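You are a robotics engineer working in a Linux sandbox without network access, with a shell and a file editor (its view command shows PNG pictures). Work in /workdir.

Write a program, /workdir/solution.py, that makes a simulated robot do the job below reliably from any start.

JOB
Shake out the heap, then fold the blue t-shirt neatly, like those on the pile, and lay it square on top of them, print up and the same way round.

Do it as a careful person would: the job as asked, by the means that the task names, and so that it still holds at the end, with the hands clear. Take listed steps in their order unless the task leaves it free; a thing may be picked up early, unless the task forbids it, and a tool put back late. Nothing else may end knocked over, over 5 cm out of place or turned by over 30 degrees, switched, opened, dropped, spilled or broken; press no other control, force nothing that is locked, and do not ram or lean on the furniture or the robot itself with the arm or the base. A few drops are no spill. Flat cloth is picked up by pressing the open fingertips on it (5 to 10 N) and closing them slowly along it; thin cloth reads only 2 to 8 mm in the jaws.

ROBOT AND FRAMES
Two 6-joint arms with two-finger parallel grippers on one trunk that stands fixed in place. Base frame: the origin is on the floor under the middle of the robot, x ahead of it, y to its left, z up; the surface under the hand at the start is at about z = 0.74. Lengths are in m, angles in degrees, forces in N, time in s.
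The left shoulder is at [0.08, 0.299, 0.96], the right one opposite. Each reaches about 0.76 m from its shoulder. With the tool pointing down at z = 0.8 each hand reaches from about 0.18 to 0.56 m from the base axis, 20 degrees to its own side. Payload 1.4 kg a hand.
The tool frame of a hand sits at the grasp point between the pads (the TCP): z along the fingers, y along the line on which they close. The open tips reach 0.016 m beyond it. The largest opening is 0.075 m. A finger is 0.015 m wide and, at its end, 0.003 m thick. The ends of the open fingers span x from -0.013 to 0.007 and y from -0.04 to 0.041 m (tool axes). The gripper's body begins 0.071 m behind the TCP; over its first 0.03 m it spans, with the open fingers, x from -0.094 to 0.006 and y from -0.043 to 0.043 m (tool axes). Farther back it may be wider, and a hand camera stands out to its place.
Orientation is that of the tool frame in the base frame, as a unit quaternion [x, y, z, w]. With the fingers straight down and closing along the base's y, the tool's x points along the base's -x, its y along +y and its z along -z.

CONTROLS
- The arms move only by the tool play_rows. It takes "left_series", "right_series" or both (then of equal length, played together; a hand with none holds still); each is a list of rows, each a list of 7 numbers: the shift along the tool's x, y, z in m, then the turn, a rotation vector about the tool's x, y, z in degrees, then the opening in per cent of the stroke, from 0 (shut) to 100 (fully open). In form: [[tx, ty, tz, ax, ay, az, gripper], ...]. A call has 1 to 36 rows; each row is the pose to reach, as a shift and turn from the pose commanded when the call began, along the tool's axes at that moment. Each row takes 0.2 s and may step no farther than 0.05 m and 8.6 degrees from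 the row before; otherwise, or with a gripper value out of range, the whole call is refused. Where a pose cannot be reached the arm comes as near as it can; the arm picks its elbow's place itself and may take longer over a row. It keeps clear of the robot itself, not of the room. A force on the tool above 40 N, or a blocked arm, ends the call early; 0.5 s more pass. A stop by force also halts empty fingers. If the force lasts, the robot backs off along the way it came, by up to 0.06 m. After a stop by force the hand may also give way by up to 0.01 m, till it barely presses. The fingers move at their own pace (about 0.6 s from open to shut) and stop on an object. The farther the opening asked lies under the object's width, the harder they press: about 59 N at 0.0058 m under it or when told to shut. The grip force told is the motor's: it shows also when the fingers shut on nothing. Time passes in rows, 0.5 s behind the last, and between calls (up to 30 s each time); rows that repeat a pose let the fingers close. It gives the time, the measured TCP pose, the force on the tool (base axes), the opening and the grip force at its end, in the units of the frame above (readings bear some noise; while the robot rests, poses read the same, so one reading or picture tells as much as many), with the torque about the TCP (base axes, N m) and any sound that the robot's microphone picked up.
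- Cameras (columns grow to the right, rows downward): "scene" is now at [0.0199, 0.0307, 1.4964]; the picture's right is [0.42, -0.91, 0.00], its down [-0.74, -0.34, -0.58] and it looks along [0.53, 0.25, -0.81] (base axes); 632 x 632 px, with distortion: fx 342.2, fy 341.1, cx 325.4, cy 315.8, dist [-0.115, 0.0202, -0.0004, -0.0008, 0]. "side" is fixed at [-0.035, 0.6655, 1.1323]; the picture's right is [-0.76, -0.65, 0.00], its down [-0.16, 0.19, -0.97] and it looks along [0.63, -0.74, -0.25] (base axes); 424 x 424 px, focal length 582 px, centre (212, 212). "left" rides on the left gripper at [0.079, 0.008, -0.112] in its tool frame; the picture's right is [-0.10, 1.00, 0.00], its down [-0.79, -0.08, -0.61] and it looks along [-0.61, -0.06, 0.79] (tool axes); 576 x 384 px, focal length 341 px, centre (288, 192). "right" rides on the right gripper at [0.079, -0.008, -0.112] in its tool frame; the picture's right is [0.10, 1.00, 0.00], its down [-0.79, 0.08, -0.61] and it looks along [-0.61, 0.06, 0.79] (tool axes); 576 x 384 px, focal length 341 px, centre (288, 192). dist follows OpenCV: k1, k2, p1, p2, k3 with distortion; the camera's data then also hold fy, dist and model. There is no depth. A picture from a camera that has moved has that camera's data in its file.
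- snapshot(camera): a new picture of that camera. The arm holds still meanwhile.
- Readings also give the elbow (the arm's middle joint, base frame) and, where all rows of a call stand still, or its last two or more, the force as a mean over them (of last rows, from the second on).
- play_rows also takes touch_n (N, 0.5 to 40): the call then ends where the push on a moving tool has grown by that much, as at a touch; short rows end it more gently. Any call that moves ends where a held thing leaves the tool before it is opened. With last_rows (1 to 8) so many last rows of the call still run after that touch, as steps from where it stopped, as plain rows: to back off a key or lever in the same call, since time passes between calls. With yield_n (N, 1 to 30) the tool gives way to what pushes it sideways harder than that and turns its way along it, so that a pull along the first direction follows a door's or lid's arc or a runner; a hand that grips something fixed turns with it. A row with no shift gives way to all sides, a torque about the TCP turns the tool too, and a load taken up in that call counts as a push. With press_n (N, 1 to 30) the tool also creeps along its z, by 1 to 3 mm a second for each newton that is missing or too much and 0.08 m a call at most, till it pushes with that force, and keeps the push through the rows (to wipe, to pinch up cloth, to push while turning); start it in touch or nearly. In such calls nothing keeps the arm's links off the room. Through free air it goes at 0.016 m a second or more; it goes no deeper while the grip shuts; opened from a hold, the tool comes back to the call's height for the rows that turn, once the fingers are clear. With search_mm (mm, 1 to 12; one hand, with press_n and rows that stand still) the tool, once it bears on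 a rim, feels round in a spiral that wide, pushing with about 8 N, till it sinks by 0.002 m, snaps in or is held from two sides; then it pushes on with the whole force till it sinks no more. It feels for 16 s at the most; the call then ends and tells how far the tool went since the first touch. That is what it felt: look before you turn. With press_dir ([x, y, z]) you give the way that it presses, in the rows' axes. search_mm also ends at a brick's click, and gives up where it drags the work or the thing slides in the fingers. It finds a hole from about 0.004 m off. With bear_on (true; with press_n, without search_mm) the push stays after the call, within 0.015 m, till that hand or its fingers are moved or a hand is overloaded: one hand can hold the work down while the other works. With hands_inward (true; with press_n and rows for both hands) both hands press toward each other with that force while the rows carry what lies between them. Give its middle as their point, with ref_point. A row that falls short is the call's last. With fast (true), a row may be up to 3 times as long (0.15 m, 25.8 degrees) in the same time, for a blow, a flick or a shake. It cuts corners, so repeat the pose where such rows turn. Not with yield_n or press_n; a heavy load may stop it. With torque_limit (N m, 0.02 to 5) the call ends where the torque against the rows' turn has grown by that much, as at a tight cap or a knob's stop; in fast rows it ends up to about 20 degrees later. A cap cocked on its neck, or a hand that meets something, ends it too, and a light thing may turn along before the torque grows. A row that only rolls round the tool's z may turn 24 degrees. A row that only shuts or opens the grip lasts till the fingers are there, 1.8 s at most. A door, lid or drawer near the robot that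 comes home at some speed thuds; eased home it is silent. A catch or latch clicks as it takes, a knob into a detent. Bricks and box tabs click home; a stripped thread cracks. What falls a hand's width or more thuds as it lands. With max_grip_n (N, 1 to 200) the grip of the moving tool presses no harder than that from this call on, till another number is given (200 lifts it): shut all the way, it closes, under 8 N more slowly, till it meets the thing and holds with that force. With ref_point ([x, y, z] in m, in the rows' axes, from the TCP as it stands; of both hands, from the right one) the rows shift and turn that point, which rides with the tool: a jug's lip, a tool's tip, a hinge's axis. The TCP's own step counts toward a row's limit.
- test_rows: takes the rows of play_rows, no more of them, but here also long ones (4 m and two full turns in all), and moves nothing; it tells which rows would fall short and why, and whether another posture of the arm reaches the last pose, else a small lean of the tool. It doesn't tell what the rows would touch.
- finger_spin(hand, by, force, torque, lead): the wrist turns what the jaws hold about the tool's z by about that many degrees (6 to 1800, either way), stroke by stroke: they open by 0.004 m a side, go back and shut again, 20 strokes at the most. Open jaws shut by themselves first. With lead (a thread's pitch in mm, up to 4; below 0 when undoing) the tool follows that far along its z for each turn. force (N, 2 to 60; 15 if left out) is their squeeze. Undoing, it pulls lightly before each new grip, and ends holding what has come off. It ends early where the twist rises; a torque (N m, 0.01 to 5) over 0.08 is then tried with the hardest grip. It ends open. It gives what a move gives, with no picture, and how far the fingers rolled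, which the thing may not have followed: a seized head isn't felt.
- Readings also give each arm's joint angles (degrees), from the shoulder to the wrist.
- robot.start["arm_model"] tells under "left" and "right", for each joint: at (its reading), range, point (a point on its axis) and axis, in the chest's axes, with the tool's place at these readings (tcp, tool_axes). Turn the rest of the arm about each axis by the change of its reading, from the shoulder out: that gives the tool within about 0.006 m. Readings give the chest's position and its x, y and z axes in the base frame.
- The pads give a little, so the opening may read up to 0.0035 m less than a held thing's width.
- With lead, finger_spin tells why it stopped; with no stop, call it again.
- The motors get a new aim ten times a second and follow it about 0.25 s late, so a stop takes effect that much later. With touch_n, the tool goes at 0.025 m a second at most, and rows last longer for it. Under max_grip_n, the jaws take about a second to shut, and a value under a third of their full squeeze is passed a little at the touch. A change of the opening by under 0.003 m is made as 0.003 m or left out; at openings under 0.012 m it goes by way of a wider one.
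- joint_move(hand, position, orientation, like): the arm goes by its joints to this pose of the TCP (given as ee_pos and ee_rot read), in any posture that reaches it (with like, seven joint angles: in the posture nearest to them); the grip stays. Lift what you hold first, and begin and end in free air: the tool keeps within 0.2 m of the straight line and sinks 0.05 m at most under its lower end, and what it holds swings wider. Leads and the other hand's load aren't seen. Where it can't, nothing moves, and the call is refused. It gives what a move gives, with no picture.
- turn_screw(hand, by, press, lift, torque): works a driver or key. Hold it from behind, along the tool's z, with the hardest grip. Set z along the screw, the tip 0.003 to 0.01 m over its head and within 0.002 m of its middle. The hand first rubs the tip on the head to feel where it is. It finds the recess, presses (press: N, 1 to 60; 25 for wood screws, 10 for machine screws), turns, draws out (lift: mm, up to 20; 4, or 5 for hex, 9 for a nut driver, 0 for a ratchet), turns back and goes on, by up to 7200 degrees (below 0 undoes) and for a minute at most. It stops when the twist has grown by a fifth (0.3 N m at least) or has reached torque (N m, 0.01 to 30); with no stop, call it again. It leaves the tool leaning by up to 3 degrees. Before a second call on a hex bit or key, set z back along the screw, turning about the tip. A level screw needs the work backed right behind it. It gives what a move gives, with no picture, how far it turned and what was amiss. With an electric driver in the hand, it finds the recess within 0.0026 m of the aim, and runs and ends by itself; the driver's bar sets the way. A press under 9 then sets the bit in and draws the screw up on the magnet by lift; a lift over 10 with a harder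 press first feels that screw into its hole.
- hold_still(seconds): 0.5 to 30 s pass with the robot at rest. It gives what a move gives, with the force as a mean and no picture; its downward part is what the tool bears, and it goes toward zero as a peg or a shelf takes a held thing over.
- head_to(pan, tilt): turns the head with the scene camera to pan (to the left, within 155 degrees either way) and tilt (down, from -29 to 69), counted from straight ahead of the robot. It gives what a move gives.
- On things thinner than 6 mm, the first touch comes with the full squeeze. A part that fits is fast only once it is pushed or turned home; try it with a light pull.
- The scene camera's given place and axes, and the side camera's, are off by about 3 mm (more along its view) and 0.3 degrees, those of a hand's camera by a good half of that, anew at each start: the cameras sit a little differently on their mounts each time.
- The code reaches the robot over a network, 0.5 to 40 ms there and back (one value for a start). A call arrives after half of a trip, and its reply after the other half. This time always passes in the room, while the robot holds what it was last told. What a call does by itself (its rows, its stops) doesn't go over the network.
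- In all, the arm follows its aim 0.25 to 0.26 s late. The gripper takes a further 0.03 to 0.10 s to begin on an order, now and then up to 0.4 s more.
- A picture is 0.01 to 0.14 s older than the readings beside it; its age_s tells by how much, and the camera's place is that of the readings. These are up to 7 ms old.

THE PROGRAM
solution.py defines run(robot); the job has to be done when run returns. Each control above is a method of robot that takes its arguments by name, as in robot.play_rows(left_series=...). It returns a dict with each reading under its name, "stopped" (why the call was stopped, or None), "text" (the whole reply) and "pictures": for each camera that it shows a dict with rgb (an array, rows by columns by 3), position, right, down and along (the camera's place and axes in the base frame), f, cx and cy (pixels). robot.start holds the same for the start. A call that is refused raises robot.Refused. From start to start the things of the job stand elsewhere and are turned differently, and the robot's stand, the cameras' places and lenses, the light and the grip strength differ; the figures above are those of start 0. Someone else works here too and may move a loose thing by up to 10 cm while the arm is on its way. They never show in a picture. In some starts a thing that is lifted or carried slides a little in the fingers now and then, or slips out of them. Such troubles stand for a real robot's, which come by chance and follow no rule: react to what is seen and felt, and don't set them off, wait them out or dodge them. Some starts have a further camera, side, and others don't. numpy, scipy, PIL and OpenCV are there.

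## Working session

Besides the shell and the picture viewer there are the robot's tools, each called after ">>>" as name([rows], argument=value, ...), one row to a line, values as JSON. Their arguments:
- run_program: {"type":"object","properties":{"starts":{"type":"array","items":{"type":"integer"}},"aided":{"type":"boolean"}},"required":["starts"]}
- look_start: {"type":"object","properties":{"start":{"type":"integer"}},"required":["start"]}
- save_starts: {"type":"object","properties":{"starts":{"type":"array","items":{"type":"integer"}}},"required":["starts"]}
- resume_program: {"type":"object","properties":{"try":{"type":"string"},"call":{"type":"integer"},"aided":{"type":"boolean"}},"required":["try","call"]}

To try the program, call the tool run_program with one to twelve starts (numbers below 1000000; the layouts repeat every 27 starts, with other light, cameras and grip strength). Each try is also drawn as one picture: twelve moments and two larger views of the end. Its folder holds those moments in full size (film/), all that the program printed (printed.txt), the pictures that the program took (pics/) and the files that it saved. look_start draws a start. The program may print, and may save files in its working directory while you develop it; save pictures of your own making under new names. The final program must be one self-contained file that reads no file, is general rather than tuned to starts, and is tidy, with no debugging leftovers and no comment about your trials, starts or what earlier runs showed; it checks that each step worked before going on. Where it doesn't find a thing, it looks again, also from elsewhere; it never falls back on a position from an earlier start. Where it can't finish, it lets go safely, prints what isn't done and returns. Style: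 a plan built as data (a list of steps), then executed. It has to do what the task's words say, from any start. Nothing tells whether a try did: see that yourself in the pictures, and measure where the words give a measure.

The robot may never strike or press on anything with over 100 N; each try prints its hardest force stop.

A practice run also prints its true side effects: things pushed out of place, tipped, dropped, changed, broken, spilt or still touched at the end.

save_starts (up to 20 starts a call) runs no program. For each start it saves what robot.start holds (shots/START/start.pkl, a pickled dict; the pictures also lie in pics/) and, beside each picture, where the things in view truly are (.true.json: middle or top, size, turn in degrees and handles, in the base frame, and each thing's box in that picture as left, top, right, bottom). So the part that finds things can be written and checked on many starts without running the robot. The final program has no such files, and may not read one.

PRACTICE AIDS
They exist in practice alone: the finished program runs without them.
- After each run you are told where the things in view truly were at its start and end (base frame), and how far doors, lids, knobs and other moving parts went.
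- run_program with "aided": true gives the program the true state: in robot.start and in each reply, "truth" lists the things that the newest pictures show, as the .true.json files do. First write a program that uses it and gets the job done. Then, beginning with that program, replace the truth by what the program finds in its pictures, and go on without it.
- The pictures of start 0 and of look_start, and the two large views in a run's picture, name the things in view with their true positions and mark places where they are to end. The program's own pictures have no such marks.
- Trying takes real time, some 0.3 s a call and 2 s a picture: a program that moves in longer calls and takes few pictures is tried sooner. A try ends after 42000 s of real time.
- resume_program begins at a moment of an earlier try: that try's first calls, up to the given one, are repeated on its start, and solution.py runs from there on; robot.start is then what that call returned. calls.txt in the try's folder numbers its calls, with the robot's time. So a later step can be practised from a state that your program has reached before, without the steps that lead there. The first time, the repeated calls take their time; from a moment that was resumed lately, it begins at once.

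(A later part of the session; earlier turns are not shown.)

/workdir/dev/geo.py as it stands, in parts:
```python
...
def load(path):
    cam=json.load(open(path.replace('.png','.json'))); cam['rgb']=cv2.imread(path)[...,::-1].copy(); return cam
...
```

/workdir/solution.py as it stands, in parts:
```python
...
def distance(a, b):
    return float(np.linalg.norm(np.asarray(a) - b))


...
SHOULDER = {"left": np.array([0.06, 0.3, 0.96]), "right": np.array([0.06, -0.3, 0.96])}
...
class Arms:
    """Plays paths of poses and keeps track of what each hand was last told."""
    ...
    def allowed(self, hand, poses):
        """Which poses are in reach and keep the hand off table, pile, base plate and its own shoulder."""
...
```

```bash
cd /workdir && sed -n 1,420p dev/p3_job.py
```

```text
# ---------------------------------------------------------------- the job

PARK = {"left": np.array([0.17, 0.55, 0.965, 60, 5, 0]), "right": np.array([0.17, -0.55, 0.965, -60, 5, 0])}
CREASE, HALF_STRIP = 0.1, 0.103
# Rows of the swing that lays the shirt out: place along the shirt, height, and share of the hands' turn.
FLING = [(0.34, 0.54, 0), (0.22, 0.53, 0), (0.1, 0.53, 0), (0.1, 0.515, 0), (0.1, 0.43, 0.03), (0.165, 0.33, 0.16), (0.24, 0.26, 0.3),
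         (0.3, 0.2, 0.44), (0.35, 0.145, 0.58), (0.39, 0.095, 0.72), (0.42, 0.055, 0.85), (0.44, 0.028, 0.95), (0.452, 0.012, 1)]
# Waypoints for turning the shirt over by a held line: way still to go, height, and bank of the hands.
TURN_OVER = [(0.37, 0.47, 55), (0.27, 0.38, 55), (0.15, 0.26, 55), (0.05, 0.12, 55), (0.0, 0.025, 50)]
TURN_FOLDED = [(0.42, 0.39, 50), (0.3, 0.29, 45), (0.15, 0.165, 30), (0.06, 0.08, 20), (0.0, 0.012, 15)]
GATHER = 0.017
TUNE = {}


def at_height(pose, z):
    return np.array([*pose[:2], z, *pose[3:]])


def along_crease(points, angle, height, bank):
    """Poses of hands that face each other and hold a ridge that runs along a heading."""
    return {hand: np.array([*points[hand], TABLE + np.broadcast_to(height, 2)[k], angle + 180 * k, 5, bank * (1 - 2 * k)]) for k, hand in enumerate(HANDS)}


def roomiest(table, side, angles, on_table, in_reach, nearest=0.24):
    """The placing that best keeps some points on the free table top and others within a hand's reach."""
    x, y, angle = (a.ravel() for a in np.meshgrid(np.arange(0.22, 0.6, 0.008), np.arange(-0.24, 0.56, 0.008), angles))
    cos, sin = np.cos(np.radians(angle)), np.sin(np.radians(angle))

    def placed(point):
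        return np.stack([x + point[0] * cos - side * point[1] * sin, y + point[0] * sin + side * point[1] * cos], axis=-1)

    margins = [table.free.depth(placed(point)) for point in on_table]
    for hand, point, reach in in_reach:
        margins += [reach - np.linalg.norm(placed(point) - SHOULDER[hand][:2], axis=1), placed(point)[:, 0] - nearest]
    best = int(np.argmin(np.exp(-np.array(margins).clip(-0.3) / 0.012).sum(axis=0)))
    log("  station", x[best], y[best], angle[best], np.array(margins)[:, best])  # DEV
    return Placing((x[best], y[best]), angle[best], side)


class Job:
    def __init__(self, robot):
        self.robot, self.arms = robot, Arms(robot)
        self.table = self.spreading = self.flat = self.face_down = self.strip = self.shirt = self.hem_toward = self.placing = None
        self.let_go_at = []

    # ------------------------------------------------------------ looking

    def picture(self, tag="", camera="scene"):
        reply = self.robot.snapshot(camera=camera)
        log_look(reply, tag)  # DEV
        return reply["pictures"][camera]

    def park(self):
        arms = self.arms
        hands = [hand for hand in HANDS if distance(arms.pose[hand][:3], PARK[hand][:3]) > 0.02]
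        if hands:
            arms.play({hand: [(arms.shifted(hand, up=max(0, 0.88 - arms.pose[hand][2])), None), (PARK[hand], 50)]
                       for hand in hands}, speed=0.55)
        arms.gap = WIDE_GAP
        for hand in sorted(arms.unsure):
            arms.anchor(hand)

    def survey(self):
        """Finds table and pile, and chooses where to spread the shirt and where to fold it."""
        self.park()
        for pan, tilt in ((3, 55), (-15, 52), (15, 50), (0, 45)):
            self.robot.head_to(pan=pan, tilt=tilt)
            try:
                return self.lay_out(Table(self.picture("survey")))
            except Trouble as trouble:
                missing = trouble
        raise missing

    def lay_out(self, table):
        self.table, self.arms.pile = table, table.pile
        self.spreading = roomiest(
            table, -1, np.arange(70, 135, 3.0),
            [(0, -0.02), (0.54, -0.02), (-0.02, 0.2), (0.57, 0.2), (0.06, 0.39), (0.47, 0.39), (0.6, 0.14)],
            [("right", (0, 0), PINCH_REACH), ("left", (0.54, 0), PINCH_REACH), ("left", (0.14, 0.33), PINCH_REACH),
             ("left", (0.42, 0.33), PINCH_REACH), ("right", (0.1, 0.27), PINCH_REACH), ("right", (0, 0.4), 0.78)])
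        self.flat = roomiest(
            table, 1, np.arange(-110, -55, 2.0),
            [(0.04, -0.152), (0.14, -0.22), (LENGTH + 0.015, -HALF_WIDTH), (LENGTH + 0.015, 0), (LENGTH, HALF_WIDTH), CUFF_TOP, CUFF_LOW],
            [("left", (0.44, 0.12), 0.72), ("right", (0.04, -0.12), 0.7)])
        self.face_down = roomiest(
            table, 1, np.arange(-104, -50, 2.0), [(0, 0.11), (LENGTH, 0.11), (LENGTH, 0), (LENGTH, -HALF_WIDTH), (0.13, -0.25)],
            [("left", (0.03, CREASE), 0.62), ("right", (0.45, CREASE), 0.62), ("left", (0.03, -0.26), 0.6)])
        self.strip = roomiest(
            table, 1, self.face_down.angle + np.arange(-4, 5, 2.0), [(0, -0.11), (LENGTH, 0.11), (LENGTH, 0), (LENGTH, -HALF_WIDTH)],
            [("right", (0.035, -0.08), 0.66), ("left", (0.35, 0.08), 0.61), ("left", (0.14, -0.2), 0.6)])
        log("  pile", table.pile)  # DEV

    def clear_view(self, tag="", z=TABLE + 0.004):
        """Takes the hands out of the way and looks for the shirt, and whether the pile is where it was."""
        self.park()
        camera = self.picture(tag)
        try:
            if distance(self.table.find_pile(camera)[0], self.table.pile[0]) > 0.015:
                self.lay_out(Table(camera))
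        except Trouble:
            pass
        try:
            self.shirt = self.table.shirt(camera, z)
        except Trouble:
            self.survey()
            self.shirt = self.table.shirt(self.picture(tag), z)
        return self.shirt

    # ------------------------------------------------------------ holding cloth

    def spot(self, hand, target):
        """The place nearest to a target where a hand can pinch the shirt."""
        shirt = self.shirt
        inside = np.clip(shirt.depth(target) - CELL, 0.006, 0.016) if shirt.depth(target) > 0.008 else 0.016
        points = shirt.points[(shirt.field[shirt.mask] > inside) & (self.table.top_depth(shirt.points) > 0.016)]
        too_far = np.linalg.norm(points - SHOULDER[hand][:2], axis=1) > PINCH_REACH + 0.01
        return points[np.argmin(np.linalg.norm(points - target, axis=1) + too_far)]

    def grips(self, points, leans=None):
        """Poses in which the hands can pinch at these points, or None."""
        wishes = {}
        for hand, point in points.items():
            away = point - SHOULDER[hand][:2]
            far = max(0.0, np.linalg.norm(away) - 0.42)
            wishes[hand] = facing(hand, point - (0.004 + 0.2 * far**2) * unit(heading(away)), TABLE - 0.012 - 0.06 * far)
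            if leans:
                wishes[hand][3:5] = leans[hand]
        poses, gap = self.arms.resolved(wishes)
        log("  grips", points, poses, round(gap, 3))  # DEV
        in_reach = all(distance(poses[hand][:2], wishes[hand][:2]) < 0.02 for hand in poses)
        return poses if in_reach and gap > 0.015 and min(map(self.table.top_depth, points.values())) > 0.012 else None

    def sight(self, points, leans):
        """Holds the hands just over points of the shirt; returns how far their cameras show them to be from their readings."""
        arms, middle = self.arms, np.mean(list(points.values()), axis=0)
        poses = self.grips({hand: point + 0.006 * unit(heading(point - middle)) for hand, point in points.items()}, leans)
        if poses is None:
            raise Trouble("the cloth is out of reach")
        arms.play({hand: [(at_height(poses[hand], z), 50) for z in (0.85, 0.81, 0.79)] + [(None, None)] for hand in poses}, speed=0.5)
        return {hand: reading_error(self.picture("sight", hand), arms.position(hand), self.shirt.marks) for hand in poses}

    def pinch(self, points, leans=None):
        """Presses the open fingertips on the cloth and closes them along it; a hand that misses tries farther in."""
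        arms, middle = self.arms, self.shirt.points.mean(axis=0)
        for attempt in range(3):
            poses = self.grips(points, leans)
            if poses is None:
                raise Trouble("the cloth is out of reach")
            if any(arms.pose[hand][2] > 0.8 for hand in poses):
                arms.play({hand: [(at_height(pose, z), 50) for z in (0.85, 0.81)] for hand, pose in poses.items()}, speed=0.5)
            arms.play({hand: [(at_height(pose, z), 50 + 15 * attempt) for z in (0.79, 0.77, 0.75, 0.737, pose[2] - 0.003 * attempt)]
                       + [(None, None), (None, 0)] for hand, pose in poses.items()})
            points = {hand: point + 0.016 * unit(heading(middle - point)) for hand, point in points.items() if not arms.holds(hand)}
            if not points:
                return
            log("  MISS", list(points))  # DEV
        raise Trouble("the fingers catch no cloth")

    def pinch_exactly(self, points, leans):
        errors = self.sight(points, leans)
        self.pinch({hand: point - errors[hand][:2] for hand, point in points.items()}, leans)
        for hand in points: self.picture("pinched", hand)  # DEV
        return errors

    def check_hold(self, hands):
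        for hand in hands:
            if not self.arms.holds(hand):
                raise Trouble(f"the {hand} hand has lost the cloth")

    def release(self, hands, press=0.0):
        """Opens the fingers, smoothing the pinched cloth out if they press on it, and draws them off it."""
        arms = self.arms
        self.let_go_at = [arms.position(hand)[:2] for hand in hands]
        arms.play({hand: [(arms.shifted(hand, up=-press), None), (None, 50), (arms.shifted(hand, back=0.025), None),
                          (arms.shifted(hand, up=0.025, back=0.045), None)] for hand in hands})

    def shake(self, hands):
        arms = self.arms
        arms.play({hand: [(arms.shifted(hand, up=-0.09), None), (arms.pose[hand], None)] * 2 + [(None, None)] for hand in hands}, speed=0.65)
        self.check_hold(hands)

    def carry(self, stages, speed):
        self.arms.play({hand: [(stage[hand], None) for stage in stages] for hand in stages[0]}, speed=speed)

    def lay_line(self):
        """Lifts the shirt with the left hand, shakes it and lays it down at full length, the held point to the right."""
        def over(along, z, tilt):
            return {"left": facing("left", self.spreading.at((along, 0.14)), z, tilt)}

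        lift = max(0.0, 0.87 - self.arms.pose["left"][2])
        self.carry([{"left": self.arms.shifted("left", up=lift)}, over(0.46, 1.36, 80)], speed=0.5)
        self.shake(["left"])
        self.carry([over(0.58, 1.33, 80), over(0.01, 0.765, 10)], speed=0.33)
        self.release(["left"])
        self.hem_toward = None

    def lay_across(self, ends):
        """Lifts the shirt by two ends, pulls it taut, shakes it and draws it over the table toward the robot."""
        def across(out=0.22, z=1.2, tilt=70):
            start = max(0.0, (0.5 - span) / 2)
            return {hand: facing(hand, self.spreading.at((along, out)), z, tilt) for hand, along in zip(HANDS, (start + span, start))}

        arms = self.arms
        self.pinch(ends)
        span = min(0.5, distance(*map(arms.position, HANDS)) - 0.01)
        self.carry([{hand: arms.shifted(hand, up=0.1) for hand in HANDS}, across()], speed=0.4)
        for _ in range(4):
            self.check_hold(HANDS)
            slack = slack_between(self.picture("held"), *map(arms.position, HANDS))
            log("  span %.3f slack %.3f" % (span, slack))  # DEV
            if slack < 0.002 or span >= 0.56:
                break
            span = min(0.56, span + float(np.clip(slack, 0.01, 0.12)))
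            self.carry([across()], speed=0.225)
            if slack < 0.02:
                break
        self.shake(HANDS)
        hang = TABLE + (0.35 if span > 0.45 else 0.43)
        self.carry([across(0.44, hang + 0.06, 80), across(0.43, hang - 0.02, 75), across(0.0, TABLE + 0.145, 35), across(0.0, 0.752, 8)], speed=0.3)
        self.release(HANDS)
        self.hem_toward = self.spreading.angle - 90

    def lay_by_hem(self, corners):
        """Lifts the shirt by its hem, shakes it, swings it out and draws it flat over the folding place."""
        def place(down, height, tilt=8, towards=self.flat.angle, yaws=None):
            return {hand: facing(hand, to_base(self.flat.at((down, 0)), towards, (0, side * span / 2)), TABLE + height, tilt,
                                 yaws and yaws[hand]) for hand, side in zip(HANDS, (1, -1))}

        def swung(down, height, share):
            return {hand: np.append(pose[:3], (first[hand] + share * (last[hand] - first[hand]))[3:])
                    for hand, pose in place(down, height).items()}

        arms = self.arms
        self.pinch(corners)
        across = arms.position("left") - arms.position("right")
        span, towards = np.linalg.norm(across), wrap(heading(across) - 90)
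        untwisted = {hand: arms.pose[hand][3] + self.flat.angle - towards for hand in HANDS}
        first, last = arms.resolved(place(*FLING[2][:2], 80))[0], arms.resolved(place(*FLING[-1][:2], yaws=untwisted))[0]
        turning = np.linspace(towards, self.flat.angle, 2 + int(abs(towards - self.flat.angle) / 30))[:-1]
        self.carry([{hand: arms.shifted(hand, up=0.1) for hand in HANDS}] + [place(0.3, 0.54, 70, angle) for angle in turning]
                   + [swung(*FLING[0])], speed=0.4)
        self.shake(HANDS)
        self.carry([swung(*row) for row in FLING[1:]], speed=0.7)
        self.check_hold(HANDS)
        self.release(HANDS, press=0.018)
        self.hem_toward = self.flat.angle

    def turn_over(self, shoulder, hem, line, path):
        """Lifts the flat shirt along a line from its near shoulder to its hem and lays it down with that line on the far side."""
        def place(frame, out, height, bank):
            return along_crease({"left": frame.at((0.03, out)), "right": frame.at((0.03 + span, out))}, frame.angle, height, bank)

        arms, angle = self.arms, heading(hem - shoulder)
        self.pinch_exactly({"left": self.spot("left", shoulder), "right": self.spot("right", hem)}, {"left": (angle, 5), "right": (angle + 180, 5)})
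        shoulder, hem = (arms.position(hand)[:2] for hand in HANDS)
        span, angle = distance(shoulder, hem) + 0.008, heading(hem - shoulder)
        stages = [place(line, -way, height, bank) for way, height, bank in path]
        self.carry([place(Placing(shoulder - 0.034 * unit(angle), angle), 0.01, 0.1, 10), stages[0]], speed=0.3)
        self.check_hold(HANDS)
        self.picture("draping")  # DEV
        self.carry(stages[1:], speed=0.2)
        self.check_hold(HANDS)
        self.release(HANDS, press=0.008)
        self.hem_toward = self.flat.angle

    # ------------------------------------------------------------ steps

    def shake_out(self):
        """Lifts the heap by its near edge, shakes it and lays it down in a line."""
        shirt = self.clear_view("heap")
        self.pinch({"left": self.spot("left", shirt.tip_toward(heading(SHOULDER["left"][:2] / 2 - shirt.points.mean(axis=0))))})
        self.lay_line()

    def spread(self):
        """Lays the shirt out by one pair of ends after another till both corners of its hem lie open."""
        for _ in range(ROUNDS):
            self.clear_view("laid")
            ends = self.cuff_grips()
            if self.hem_grips(0.0047 if ends else 0.0065):
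                return
            if not ends:
                self.pinch({"left": self.loose_end()})
                self.lay_line()
                shirt = self.clear_view("line")
                ends = {hand: self.spot(hand, shirt.tip_toward(self.spreading.angle + turn)) for hand, turn in zip(HANDS, (0, 180))}
            if distance(*ends.values()) > 0.3:
                self.lay_across(ends)
        raise Trouble("the shirt does not open")

    def hem_grips(self, tolerance):
        """Points in the corners of the hem, or None."""
        shirt = self.shirt
        if self.hem_toward is None or shirt.area < 0.08:
            return None
        misfit, body = BODY.fit(shirt, self.hem_toward)
        log("  body misfit %.4f area %.3f" % (misfit, shirt.area), body.at((LENGTH, 0)), body.angle)  # DEV
        tips = {hand: shirt.tip_near(body.at((LENGTH, side * HALF_WIDTH))) for hand, side in zip(HANDS, (1, -1))}
        return self.reachable(tips) if misfit < tolerance else None

    def reachable(self, tips):
        points = {hand: self.spot(hand, tip) for hand, tip in tips.items()}
        return points if all(distance(tips[hand], points[hand]) < 0.025 for hand in tips) and self.grips(points) else None

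    def cuff_grips(self):
        """Points at the ends of the two sleeves, when one shows at the far end and the other was just let go; or None."""
        cuff = self.hem_toward == self.spreading.angle - 90 and self.shirt.far_cuff(self.hem_toward)
        if not cuff:
            return None
        ends = (self.let_go_at[0], cuff[0]) if cuff[1] > 0 else (cuff[0], self.let_go_at[1])
        return self.reachable({hand: self.shirt.tip_near(end + 0.2 * (end - np.mean(ends, axis=0))) for hand, end in zip(HANDS, ends)})

    def loose_end(self):
        """Where to take the shirt next: the end that hung lowest, if that is in reach."""
        turns = (-90, 0, 90) if self.hem_toward == self.spreading.angle - 90 else (0, -90, 90) if self.hem_toward is None else (60, -60)
        points = next(filter(None, (self.reachable({"left": self.shirt.tip_toward(self.spreading.angle + turn)}) for turn in turns)), None)
        return points["left"] if points else self.spot("left", self.spreading.at((0.35, 0.15)))

    def lay_flat(self):
        """Lays the shirt out by its hem, and turns it over if need be, till it lies flat on its back."""
        for attempt in range(3):
            corners = self.hem_grips(0.008)
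            if corners is None:
                break
            self.lay_by_hem(corners)
            if self.lies_flat(0.0062 + 0.001 * attempt):
                return
            if self.shirt.sun is None and self.shirt.area > 0.12:
                self.turn_over(*self.placing.at([(0.04, -0.14), (LENGTH, -0.15)]), self.flat.moved(0, 0.21), TURN_OVER)
                if self.lies_flat(0.0062 + 0.001 * attempt):
                    return
        raise Trouble("the shirt does not lie flat on its back")

    def lies_flat(self, tolerance):
        shirt = self.clear_view("flat")
        misfit, self.placing = NEAR_PART.fit(shirt, self.flat.angle)
        log("  flat misfit %.4f area %.3f sun %.4f" % (misfit, shirt.area, shirt.sun_area), self.placing.origin, self.placing.angle, shirt.sun is not None and self.placing.own(shirt.sun))  # DEV
        return misfit < tolerance and shirt.sun_area > 0.005 and distance(self.placing.own(shirt.sun), SUN) < 0.025

    def fold_far_side(self):
        """Lifts the shirt along a crease, so that the side beyond it falls behind, and lays it on its face."""
        sun = self.shirt.sun
        chest = Placing(sun, self.shirt.collar_heading(sun, self.placing.angle + 180) - 180)
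        self.turn_over(chest.at((0.025 - SUN[0], -CREASE)), self.placing.at((LENGTH, 0.005 - CREASE)), self.face_down.moved(0, CREASE), TURN_FOLDED)

    def fold_near_side(self):
        """Takes the near cuff and hem corner, draws the shirt closer by them and turns that side over onto the back."""
        shirt = self.clear_view("one side", TABLE + 0.006)
        misfit, body = ONE_SIDE.fit(shirt, self.face_down.angle)
        points = {"left": self.spot("left", shirt.tip_toward(body.angle - 100)),
                  "right": self.spot("right", shirt.tip_near(body.at((LENGTH + 0.01, -HALF_WIDTH - 0.01))))}
        own = np.array([body.own(points[hand]) for hand in HANDS])
        log("  one side misfit %.4f" % misfit, body.origin, body.angle, own)  # DEV
        errors = self.pinch_exactly(points, {"left": (body.angle, 5), "right": (body.angle + 180, 5)})
        creases = np.array([HALF_STRIP, HALF_STRIP - 0.006])
        radii = -own[:, 1] - creases - GATHER

        def turned(frame, by):
            out = -creases - radii * math.cos(math.radians(by))
            return along_crease({hand: frame.at((own[k, 0] + 0.004 * (2 * k - 1), out[k])) - errors[hand][:2] for k, hand in enumerate(HANDS)},
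                                frame.angle, 0.014 + (0.006 + 0.6 * radii) * math.sin(math.radians(by)), -10)

        strip = self.strip.moved(self.strip.own(body.origin)[0], 0)
        self.carry([turned(body, 0), turned(strip, 0), turned(strip, 0)] + [turned(strip, by) for by in range(30, 181, 30)], speed=0.15)
        self.check_hold(HANDS)
        self.picture("draped")  # DEV
        self.release(HANDS, press=0.006)

    def fold_in_half(self):
        """Takes the shoulders, draws the strip along by them and lays them on the corners of the hem."""
        shirt = self.clear_view("strip", TABLE + 0.008)
        middle, angle, size = shirt.box(self.strip.angle)
        strip = Placing(middle, angle)
        top, hem = np.percentile(strip.own(shirt.outline)[:, 0], [5, 95])
        shoulders, corners = shirt.inside_edges(strip, top + 0.024, 0.022), shirt.inside_edges(strip, hem - 0.02, 0.022)
        draw = 0.09 * unit(angle + 180)
        landing = {hand: strip.at((hem - 0.02 - 2 * GATHER, strip.own(shoulders[hand] + (sum(corners.values()) - sum(shoulders.values())) / 2)[1])) + draw
                   for hand in HANDS}
        log("  strip", middle, angle, size, top, hem, shoulders, corners, landing)  # DEV
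        leans = {"left": (angle + 60, 25), "right": (angle + 75, 25)}
        last_errors = self.sight(landing, leans)
        last = self.grips({hand: landing[hand] - last_errors[hand][:2] for hand in HANDS}, leans)
        self.pinch_exactly(shoulders, {"left": (angle + 60, 8), "right": (angle + 135, 35)})
        first = {hand: self.arms.pose[hand] + [*draw, 0, 0, 0, 0] for hand in HANDS}
        self.carry([{hand: at_height(self.arms.pose[hand], TABLE + 0.015) for hand in HANDS}]
                   + [{hand: at_height(first[hand] + share * (last[hand] - first[hand]), TABLE + height) for hand in HANDS}
                      for share, height in ((0, 0.025), (0.1, 0.1), (0.3, 0.165), (0.5, 0.18), (0.7, 0.14), (0.9, 0.075), (1, 0.025))], speed=0.2)
        self.check_hold(HANDS)
        self.picture("draped")  # DEV
        self.release(HANDS, press=0.008)

    def lay_on_pile(self):
        """Lifts the packet by the corners of its collar edge and draws it onto the pile."""
        def stage(centre, towards, z, lean):
            return {hand: leaning(hand, to_base(centre, towards, (0, side * span / 2)), z, lean, towards - 90 * side)
                    for hand, side in zip(HANDS, (1, -1))}

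        arms, shirt = self.arms, self.clear_view("packet", TABLE + 0.014)
        middle, angle, size = shirt.box(self.strip.angle)
        packet = Placing(middle, angle)
        fold, top = np.percentile(packet.own(shirt.outline)[:, 0], [8, 90])
        points = shirt.inside_edges(packet, top - 0.02, 0.028)
        span = distance(*points.values())
        log("  packet", middle, angle, size, fold, top, points)  # DEV
        self.pinch_exactly(points, {"left": (angle + 65, 25), "right": (angle + 85, 25)})
        (pile, collar), hang, start = self.table.pile, top - fold - 0.035, sum(points.values()) / 2
        end = to_base(pile, collar, (FOLDED[0] / 2 - 0.045, 0))
        before, high = end - (hang + 0.02) * unit(collar), PILE_TOP + hang + 0.03
        self.carry([{hand: arms.shifted(hand, up=0.05) for hand in HANDS}, stage(start - 0.06 * unit(angle), angle, TABLE + 0.15, 25),
                    stage(start - 0.12 * unit(angle), angle, high, 35)], speed=0.2)
        self.picture("hanging")  # DEV
        self.carry([stage(start + share * (before - start), angle + share * wrap(collar - angle), high, 35) for share in (0.33, 0.67, 1)], speed=0.2)
        self.check_hold(HANDS)
        self.picture("hanging")  # DEV
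        self.side_look("hanging")  # DEV
        self.carry([stage(before + u * (end - before), collar, PILE_TOP + 0.025 + (hang - 0.02) * (1 - u**1.4), 35 - 30 * u)
                    for u in np.linspace(0, 1, 7)], speed=0.18)
        self.picture("placed held")  # DEV
        for hand in HANDS: self.picture("placed held", hand)  # DEV
```

```bash
cd /workdir && sed -n 420,480p dev/p3_job.py; cat dev/d_resume.py dev/d_tail.py dev/mock2.py dev/all.py; cat dev/keep.sh; ls keep runs/017_start0 runs/017_start0/pics | head -80
```

```text
        for hand in HANDS: self.picture("placed held", hand)  # DEV
        self.release(HANDS)
        self.park()
        self.picture("final")  # DEV
        self.side_look("final")  # DEV

    def side_look(self, tag):  # DEV
        try: log_look(self.robot.snapshot(camera="side"), tag)  # DEV
        except self.robot.Refused: pass  # DEV

    def let_go(self):
        """Lowers whatever is held onto the table, opens the hands and takes them clear."""
        arms = self.arms
        for _ in range(4):
            try:
                empty = [hand for hand in HANDS if arms.opening[hand] < 10 and not arms.holds(hand)]
                if empty:
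                    arms.play({hand: [(None, 50)] for hand in empty})
                holding = [hand for hand in HANDS if arms.holds(hand)]
                if self.spreading and any(arms.pose[hand][2] > 0.82 for hand in holding):
                    self.carry([{hand: facing(hand, self.spreading.at((0.4 if hand == "left" else 0.12, 0.1)), 0.78) for hand in holding}], speed=0.3)
                if holding:
                    self.release(holding)
                    self.hem_toward = None
                return self.park()
            except (Trouble, self.robot.Refused):
                continue


# Each step: what it does, how, and which step to go back to if it fails.
PLAN = [
    ("find the table and the pile", Job.survey, 0),
    ("shake out the heap", Job.shake_out, 1),
    ("spread the shirt", Job.spread, 2),
    ("lay it flat", Job.lay_flat, 2),
    ("fold its far side in", Job.fold_far_side, 2),
    ("fold its near side in", Job.fold_near_side, 2),
    ("fold it in half", Job.fold_in_half, 2),
    ("lay it on the pile", Job.lay_on_pile, 2),
]
ROUNDS, SETBACKS = 8, 6


def run(robot):
    robot = Counting(robot)  # DEV
    job, step, setbacks = Job(robot), 0, 0
    while step < len(PLAN):
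        name, action, back_to = PLAN[step]
        log("STEP", name, "t", job.arms.reading["time"])  # DEV
        try:
            action(job)
            step += 1
            if step == 1 and robot.start["time"] > 0: step = resume(job)  # DEV
        except (Trouble, robot.Refused) as trouble:
            log("TROUBLE", trouble)  # DEV
            job.let_go()
            setbacks += 1
            if setbacks > SETBACKS or step > 3:
                print(f"Not done: {name} ({trouble}).")
                return
            step = back_to


def resume(job):
    LOG["limit"] = job.arms.reading["time"] + 60
    job.hem_toward = job.flat.angle
    job.lies_flat(1)
    area = job.shirt.area
    return 7 if area < 0.07 else 6 if area < 0.115 else 5 if job.shirt.sun is None else 4


_run = run
def run(robot):
    try: _run(robot)
    except TimeUp: log("TIME UP")
    except Exception: log(traceback.format_exc()); print("CRASH")
    log("END", LOG["time"])
"""Kinematic stand-in with synthetic pictures: runs every step of the plan."""
import sys,pickle,glob,json,os,numpy as np,cv2,time
from scipy.spatial.transform import Rotation as Rot
sys.path.insert(0,'/workdir/dev')
def loadcam(p):
    cam=json.load(open(p.replace('.png','.json'))); cam={k:(np.array(v) if isinstance(v,list) else v) for k,v in cam.items()}; cam['rgb']=cv2.imread(p)[...,::-1].copy(); return cam
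class Mock:
    class Refused(Exception): pass
    def __init__(s,start,pic):
        s.start=pickle.load(open(f'/workdir/shots/{start}/start.pkl','rb')); s.r={k:v for k,v in s.start.items() if k!='pictures'}; s.pic=pic; s.r['stopped']=None; s.r['text']=''
    def play_rows(s,fast=False,**kw):
        n=0
        for h in ('left','right'):
            rows=kw.get(h+'_series')
            if not rows: continue
            assert 1<=len(rows)<=36; n=len(rows); prev=np.zeros(7); k=3 if fast else 1
            for r in rows:
                r=np.array(r); assert np.linalg.norm(r[:3]-prev[:3])<=0.05*k,(r,prev)
                a=np.degrees((Rot.from_rotvec(prev[3:6],degrees=True).inv()*Rot.from_rotvec(r[3:6],degrees=True)).magnitude()); assert a<=8.6*k,(a,r,prev); prev=r
            R=Rot.from_quat(s.r[h+'_ee_rot']); s.r[h+'_ee_pos']=list(np.array(s.r[h+'_ee_pos'])+R.apply(r[:3])); s.r[h+'_ee_rot']=list((R*Rot.from_rotvec(r[3:6],degrees=True)).as_quat())
            s.r[h+'_gripper_width']=max(0.003,r[6]*0.00075)
        s.r['time']=round(s.r['time']+0.2*n+0.6,1)
        return dict(s.r,pictures={})
    def joint_move(s,hand,position,orientation):
        s.r[hand+'_ee_pos']=position; s.r[hand+'_ee_rot']=orientation; return dict(s.r,pictures={})
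    def head_to(s,**kw): return dict(s.r,pictures={})
    def hold_still(s,**kw): return dict(s.r,pictures={})
    def snapshot(s,camera):
        if camera=='side': raise s.Refused()
        return dict(s.r,pictures={camera:loadcam(s.pic)})
if __name__=='__main__':
    src=open('/workdir/solution.py').read()
    os.makedirs('/workdir/tmp/mock',exist_ok=True); os.chdir('/workdir/tmp/mock')
    if os.path.exists('log.txt'): os.remove('log.txt')
    g={}; exec(compile(src,'/workdir/solution.py','exec'),g)
    class Fake:
        def __init__(s,st):
            GRID=g['GRID']; t=[t for f in glob.glob(f'/workdir/shots/{st}/pics/*.true.json') for t in json.load(open(f))['things'] if t['name']=='folded blue t-shirt' and t['centre'][2]>0.775]
            s.pile=(np.array(t[0]['centre'][:2]),(t[0]['yaw']+90+90)%180-90) if t else (np.array([0.725,-0.13]),45.)
            rot=st in (8,13,15,23,25)
            s.top=((GRID.sum(-1)>0.31)&(GRID.sum(-1)<1.15)&(GRID[...,0]>0.18)) if rot else ((GRID[...,0]>(0.26 if s.pile[0][0]>0.46 else 0.21))&(GRID[...,0]<0.8)&(abs(GRID[...,1]-0.03)<0.55))
            s.top_depth=g['Shape'](s.top).depth
            s.free=g['Shape'](s.top&~np.all(np.abs(g['to_local'](*s.pile,GRID)+[0.008,0])<g['BOARD']/2+0.004,axis=-1))
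        def find_pile(s,cam): return s.pile
    RealTable=g['Table']
    for st in map(int,sys.argv[1].split(',')):
        pic=f'/workdir/keep/survey/{st}.png'
        g['Table']=RealTable if os.path.exists(pic) else (lambda cam:Fake(st))
        if not os.path.exists(pic): pic=f'/workdir/shots/{st}/pics/000_scene.png'
        g['LOG']['limit']=1e9
        job=g['Job'](g['Counting'](Mock(st,pic)))
        def synth(poly,frame,up=True):
            m=np.zeros(g['CELLS'],np.uint8); P=((frame.at(np.array(poly))-g['CORNER'])/g['CELL'])[:,::-1].round().astype(np.int32); cv2.fillPoly(m,[P],1)
            sh=g['Shape'](m>0); sh.sun=frame.at(g['SUN']) if up else None; sh.sun_area=0.006*up; sh.marks={}; g['reading_error']=lambda *a:np.zeros(3); job.table.shirt=lambda cam,z=0:sh; return sh
        half=[g[k] for k in ('BACK_NECK','COLLAR','SEAM','CUFF_TOP','CUFF_LOW','ARMPIT','HEM')]
        full=half+[(a,-b) for a,b in half[::-1]]
        DEV=[]
        orig=job.arms.resolved
        def spy(w):
            p,gap=orig(w)
            for h in w: DEV.append((h[0],np.linalg.norm((p[h]-w[h])[:3]),np.linalg.norm((p[h]-w[h])[3:]),gap,np.array(w[h]),p[h]))
            return p,gap
        job.arms.resolved=spy
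        def step(name,f):
            t=time.process_time(); t0=job.arms.reading['time']; g['log']('STEP',name); DEV.clear()
            try: f(); res='ok'
            except g['Trouble'] as e: res='TROUBLE '+str(e); job.let_go()
            print(st,name,res,'%.0fs cpu%.1f'%(job.arms.reading['time']-t0,time.process_time()-t),'d%.0f a%.0f g%.0f'%(1000*max(d[1] for d in DEV),max(d[2] for d in DEV),1000*min(d[3] for d in DEV)) if DEV else '',end=' | ',flush=True)
            if name in sys.argv[2:]:
                print()
                for d in DEV:
                    if d[1]>0.001 or d[2]>8: print('   ',d[0],d[4].round(2),(d[5]-d[4]).round(3),'%.3f'%d[3])
        step('survey',job.survey)
        if 'all' in sys.argv:
            synth(full,job.flat,False); step('shake',job.shake_out); job.hem_toward=job.flat.angle; g['ROUNDS']=2; step('spread',job.spread)
            def hem1():
                job.lay_across({'left':job.spreading.at((0.45,0.33)),'right':job.spreading.at((0.02,0.04))}); job.park()
                job.lay_by_hem({'left':job.spreading.at((0.4,0.27)),'right':job.spreading.at((0.1,0.27))}); job.park()
            step('hem1',hem1); step('flat',job.lay_flat)
        job.shirt=synth(full,job.flat,True); job.placing=job.flat
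        step('far',job.fold_far_side)
        synth([(0.02,0),(0,0.057),(0.018,0.103),(0.47,0.103)]+[(a,-b) for a,b in half[::-1]],job.face_down,False); step('near',job.fold_near_side)
        st_=job.strip.moved(job.strip.own(job.face_down.origin)[0],0)
        synth([(0.01,0.1),(0.47,0.1),(0.47,-0.1),(0.01,-0.1)],st_,False); step('half',job.fold_in_half)
        synth([(0,0.1),(0.24,0.1),(0.24,-0.1),(0,-0.1)],g['Placing'](st_.at((0.37,0)),st_.angle+180)); step('pile',job.lay_on_pile)
        print('down',job.face_down.origin.round(2),job.face_down.angle,'strip',job.strip.origin.round(2),job.strip.angle,'pile',job.table.pile[0].round(2),round(job.table.pile[1]))
"""all.py RUN starts: the last stages, one row per try"""
exec(open('/workdir/dev/fin.py').read().split("if __name__")[0])
tags=sys.argv[2].split(','); S=int(os.environ.get('S',300)); ims=[]
for run in sys.argv[3:]:
    d='/workdir/runs/'+(run if '_' in run else sys.argv[1]+'_start'+run); P=pile_truth(d)
    for l,p in looks(d):
        tag=l['tag']; name=p.split('_')[-1][:-4]
        if (tag if name=='scene' else tag+':'+('side' if name=='side' else 'hand')) not in tags: continue
        cam=load(p); t=[t for t in (l['truth'] or []) if t['name']=='blue t-shirt']
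        if name in HANDS: im=cv2.resize(cam['rgb'][:,96:480],(S,S),interpolation=cv2.INTER_AREA)
        elif name=='side' or tag in('hanging','draping'): im=crop(cam,t[0]['centre'] if t else [*(P[0]+0.12*unit(P[1])),0.95] if tag=='hanging' else [*P[0],0.8],0.3 if tag=='draping' else 0.2,S)[0]
        else:
            c,half,z=(P[0],0.17,0.812) if tag in('final','placed held') else (t[0]['centre'] if t else [0.44,0.1],0.27 if tag!='flat' else 0.31,0.748)
            cv=Canvas(cam,(c[0]-half,c[0]+half),(c[1]-half,c[1]+half),2*half/S,z); 
            if tag in('final','placed held'): cv.line(to_base(*P,np.array([[1,1],[1,-1],[-1,-1],[-1,1]])*FOLDED/2),(0,190,0),True)
            cv.truth(l); im=cv2.resize(cv.im,(S,S))
        im=np.clip(im*1.35,0,255).astype(np.uint8); cv2.putText(im,f"{run} #{l['n']} {tag}",(3,14),0,0.45,(255,255,0),1,cv2.LINE_AA); ims.append(im)
sheet(ims,min(len(ims),int(os.environ.get('C',6))))
# keep.sh RUN : copies the pictures of a batch aside
for d in /workdir/runs/$1_start*; do n=$(basename $d); mkdir -p /workdir/keep/$n; cp -r $d/pics $d/looks.pkl $d/log.txt /workdir/keep/$n/; done
python3 - $1 <<'P'
import sys,shutil; sys.path.insert(0,'/workdir/dev')
from tops import *
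os.makedirs('/workdir/keep/survey',exist_ok=True)
for d in rundirs(sys.argv[1]):
    st=int(d.split('start')[-1])%27
    for l,p in looks(d):
        if l['tag']=='survey':
            shutil.copy(p,f'/workdir/keep/survey/{st}.png'); shutil.copy(p[:-3]+'json',f'/workdir/keep/survey/{st}.json')
P
keep:
017_start0
017_start1
017_start10
017_start11
017_start13
017_start2
017_start3
017_start4
017_start5
017_start6
017_start7
017_start8
018_start0
019_start0
020_start0
survey

runs/017_start0:
calls.txt
film
film.png
log.txt
looks.pkl
moves.pkl
pics
printed.txt
solution.py

runs/017_start0/pics:
000_left.json
000_left.png
000_right.json
000_right.png
000_scene.json
000_scene.png
000_side.json
000_side.png
005_scene.json
005_scene.png
006_scene.json
006_scene.png
016_scene.json
016_scene.png
026_scene.json
026_scene.png
031_scene.json
031_scene.png
038_scene.json
038_scene.png
043_scene.json
043_scene.png
050_scene.json
050_scene.png
060_scene.json
060_scene.png
068_scene.json
068_scene.png
069_side.json
069_side.png
071_scene.json
071_scene.png
072_side.json
072_side.png
074_scene.json
074_scene.png
077_scene.json
077_scene.png
082_scene.json
082_scene.png
083_side.json
083_side.png
085_scene.json
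085_scene.png
088_scene.json
088_scene.png
089_side.json
089_side.png
```

View /workdir/start0/pics/000_scene.png

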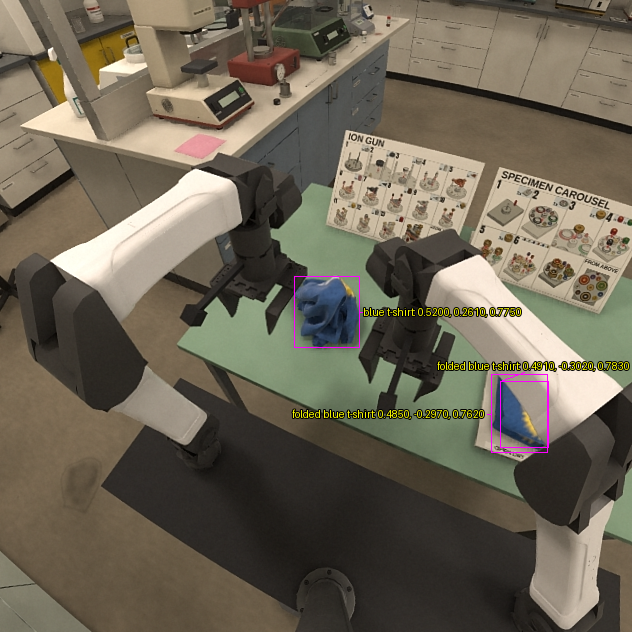

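View /workdir/runs/017_start0/pics/050_scene.png

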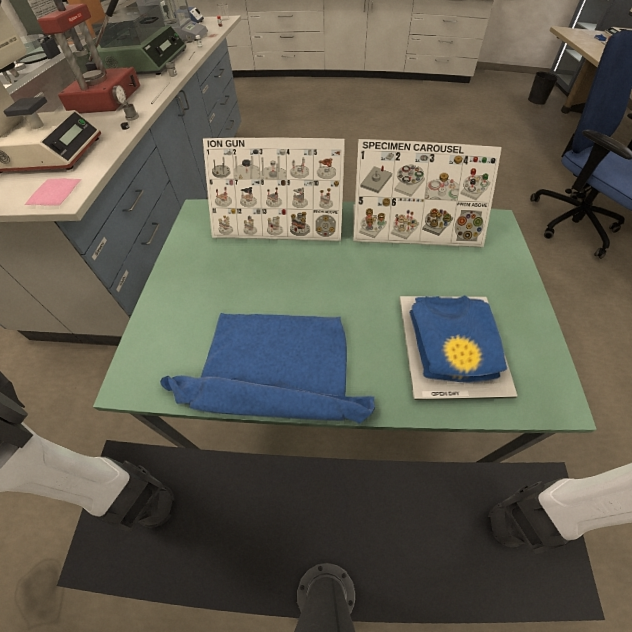

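```bash
cd /workdir && python3 -c "
import pickle
p=pickle.load(open('dev/piles.pkl','rb'))
for k in sorted(p): print(k,p[k])
"; ls keep/survey; time python3 dev/mock2.py 0,1,8
```

```text
0 (array([ 0.491, -0.302]), 4.0)
1 (array([ 0.435, -0.306]), -14.0)
2 (array([ 0.433, -0.323]), -23.0)
3 (array([ 0.489, -0.269]), 11.0)
4 (array([ 0.392, -0.326]), -1.0)
5 (array([ 0.4 , -0.28]), -2.0)
6 (array([ 0.441, -0.328]), -19.0)
7 (array([ 0.476, -0.274]), 11.0)
8 (array([ 0.70461484, -0.12633769]), np.float64(33.56504314217531))
9 (array([ 0.409, -0.284]), -8.0)
10 (array([ 0.401, -0.295]), -4.0)
11 (array([ 0.44 , -0.289]), 9.0)
12 (array([ 0.468, -0.272]), 14.0)
13 (array([ 0.72801443, -0.13813028]), np.float64(45.137920605906324))
14 (array([ 0.394, -0.287]), 0.0)
15 (array([ 0.73 , -0.143]), 59.0)
16 (array([ 0.498, -0.261]), 26.0)
17 (array([ 0.472, -0.29 ]), 12.0)
18 (array([ 0.397, -0.284]), 0.0)
19 (array([ 0.465, -0.294]), 1.0)
20 (array([ 0.437, -0.294]), -3.0)
21 (array([ 0.437, -0.292]), 20.0)
22 (array([ 0.443, -0.306]), 0.0)
23 (array([ 0.723, -0.091]), 37.0)
24 (array([ 0.45 , -0.296]), -2.0)
26 (array([ 0.439, -0.287]), 14.0)
0.json
0.png
1.json
1.png
10.json
10.png
11.json
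11.png
13.json
13.png
2.json
2.png
3.json
3.png
4.json
4.png
5.json
5.png
6.json
6.png
7.json
7.png
8.json
8.png
0 survey ok 2s cpu0.3 d0 a6 g35 | 0 far ok 14s cpu0.1 d0 a47 g35 | 0 near ok 13s cpu0.2 d0 a6 g35 | 0 half TROUBLE the cloth is out of reach 7s cpu0.3 d54 a19 g35 | 0 pile ok 25s cpu0.5 d0 a64 g34 | down [0.56 0.38] -100.0 strip [0.48 0.3 ] -96.0 pile [ 0.49 -0.31] 4
1 survey ok 2s cpu0.3 d0 a6 g35 | 1 far ok 13s cpu0.1 d0 a25 g35 | 1 near ok 13s cpu0.2 d0 a6 g35 | 1 half TROUBLE the cloth is out of reach 8s cpu0.3 d66 a27 g34 | 1 pile ok 25s cpu0.5 d0 a72 g33 | down [0.55 0.38] -104.0 strip [0.48 0.3 ] -100.0 pile [ 0.44 -0.31] -14
8 survey ok 2s cpu0.3 d0 a6 g35 | 8 far ok 14s cpu0.2 d0 a47 g35 | 8 near ok 14s cpu0.3 d0 a13 g35 | 8 half TROUBLE the cloth is out of reach 8s cpu0.4 d174 a35 g35 | 8 pile ok 31s cpu0.7 d66 a166 g33 | down [0.54 0.48] -104.0 strip [0.58 0.3 ] -100.0 pile [ 0.7  -0.13] 34
real	0m5.177s
user	0m5.150s
sys	0m0.225s
```

```bash
cd /workdir && cat > tmp/t1.py <<'E'
import os; os.chdir('/workdir/tmp')
exec(open('/workdir/solution.py').read())
class R: 
    start=pickle.load(open('/workdir/shots/0/start.pkl','rb'))
a=Arms(R)
for hand,pts,yaws in (("left",[(0.5,0.05),(0.53,0.0),(0.55,-0.03),(0.55,-0.06),(0.57,-0.1)],range(-150,31,15)),("right",[(0.35,0.03),(0.38,-0.02),(0.41,-0.1),(0.34,0.28),(0.33,0.33),(0.32,0.37)],range(-75,136,15))):
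    print(hand,'        ',' '.join('%4d'%y for y in yaws))
    for p in pts:
        row=[]
        for y in yaws:
            T=np.arange(0,70,2.); P=np.array([[*p,0.735,y,t,0] for t in T]); ok=a.allowed(hand,P)
            row.append('%4d'%T[np.argmax(ok)] if ok.any() else '   -')
        print(p,'%.2f'%distance(p,SHOULDER[hand][:2]),' '.join(row))
E
python3 tmp/t1.py
```

```text
left          -150 -135 -120 -105  -90  -75  -60  -45  -30  -15    0   15   30
(0.5, 0.05) 0.51    -    0    0    0    0    4    4    6    6    6    4    4    2
(0.53, 0.0) 0.56    -    -    -   38   22   20   18   18   18   18   18   20   26
(0.55, -0.03) 0.59    -    -    -    -   38   30   26   24   24   26   28   32    -
(0.55, -0.06) 0.61    -    -    -    -    -   34   30   28   28   30   32   40    -
(0.57, -0.1) 0.65    -    -    -    -    -    -   40   38   38   40    -    -    -
right           -75  -60  -45  -30  -15    0   15   30   45   60   75   90  105  120  135
(0.35, 0.03) 0.44    -    0    0    0    0    0    0    0    0    0    0    0    0    0    0
(0.38, -0.02) 0.43    -    0    0    0    0    0    0    0    0    0    0    0    0    0    0
(0.41, -0.1) 0.40    0    0    0    0    0    0    0    0    0    0    0    0    0    0    0
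(0.34, 0.28) 0.64    -    -    -    -    -    -    -    -   38   36   38   40    -    -    -
(0.33, 0.33) 0.69    -    -    -    -    -    -    -    -    -    -    -    -    -    -    -
(0.32, 0.37) 0.72    -    -    -    -    -    -    -    -    -    -    -    -    -    -    -
```

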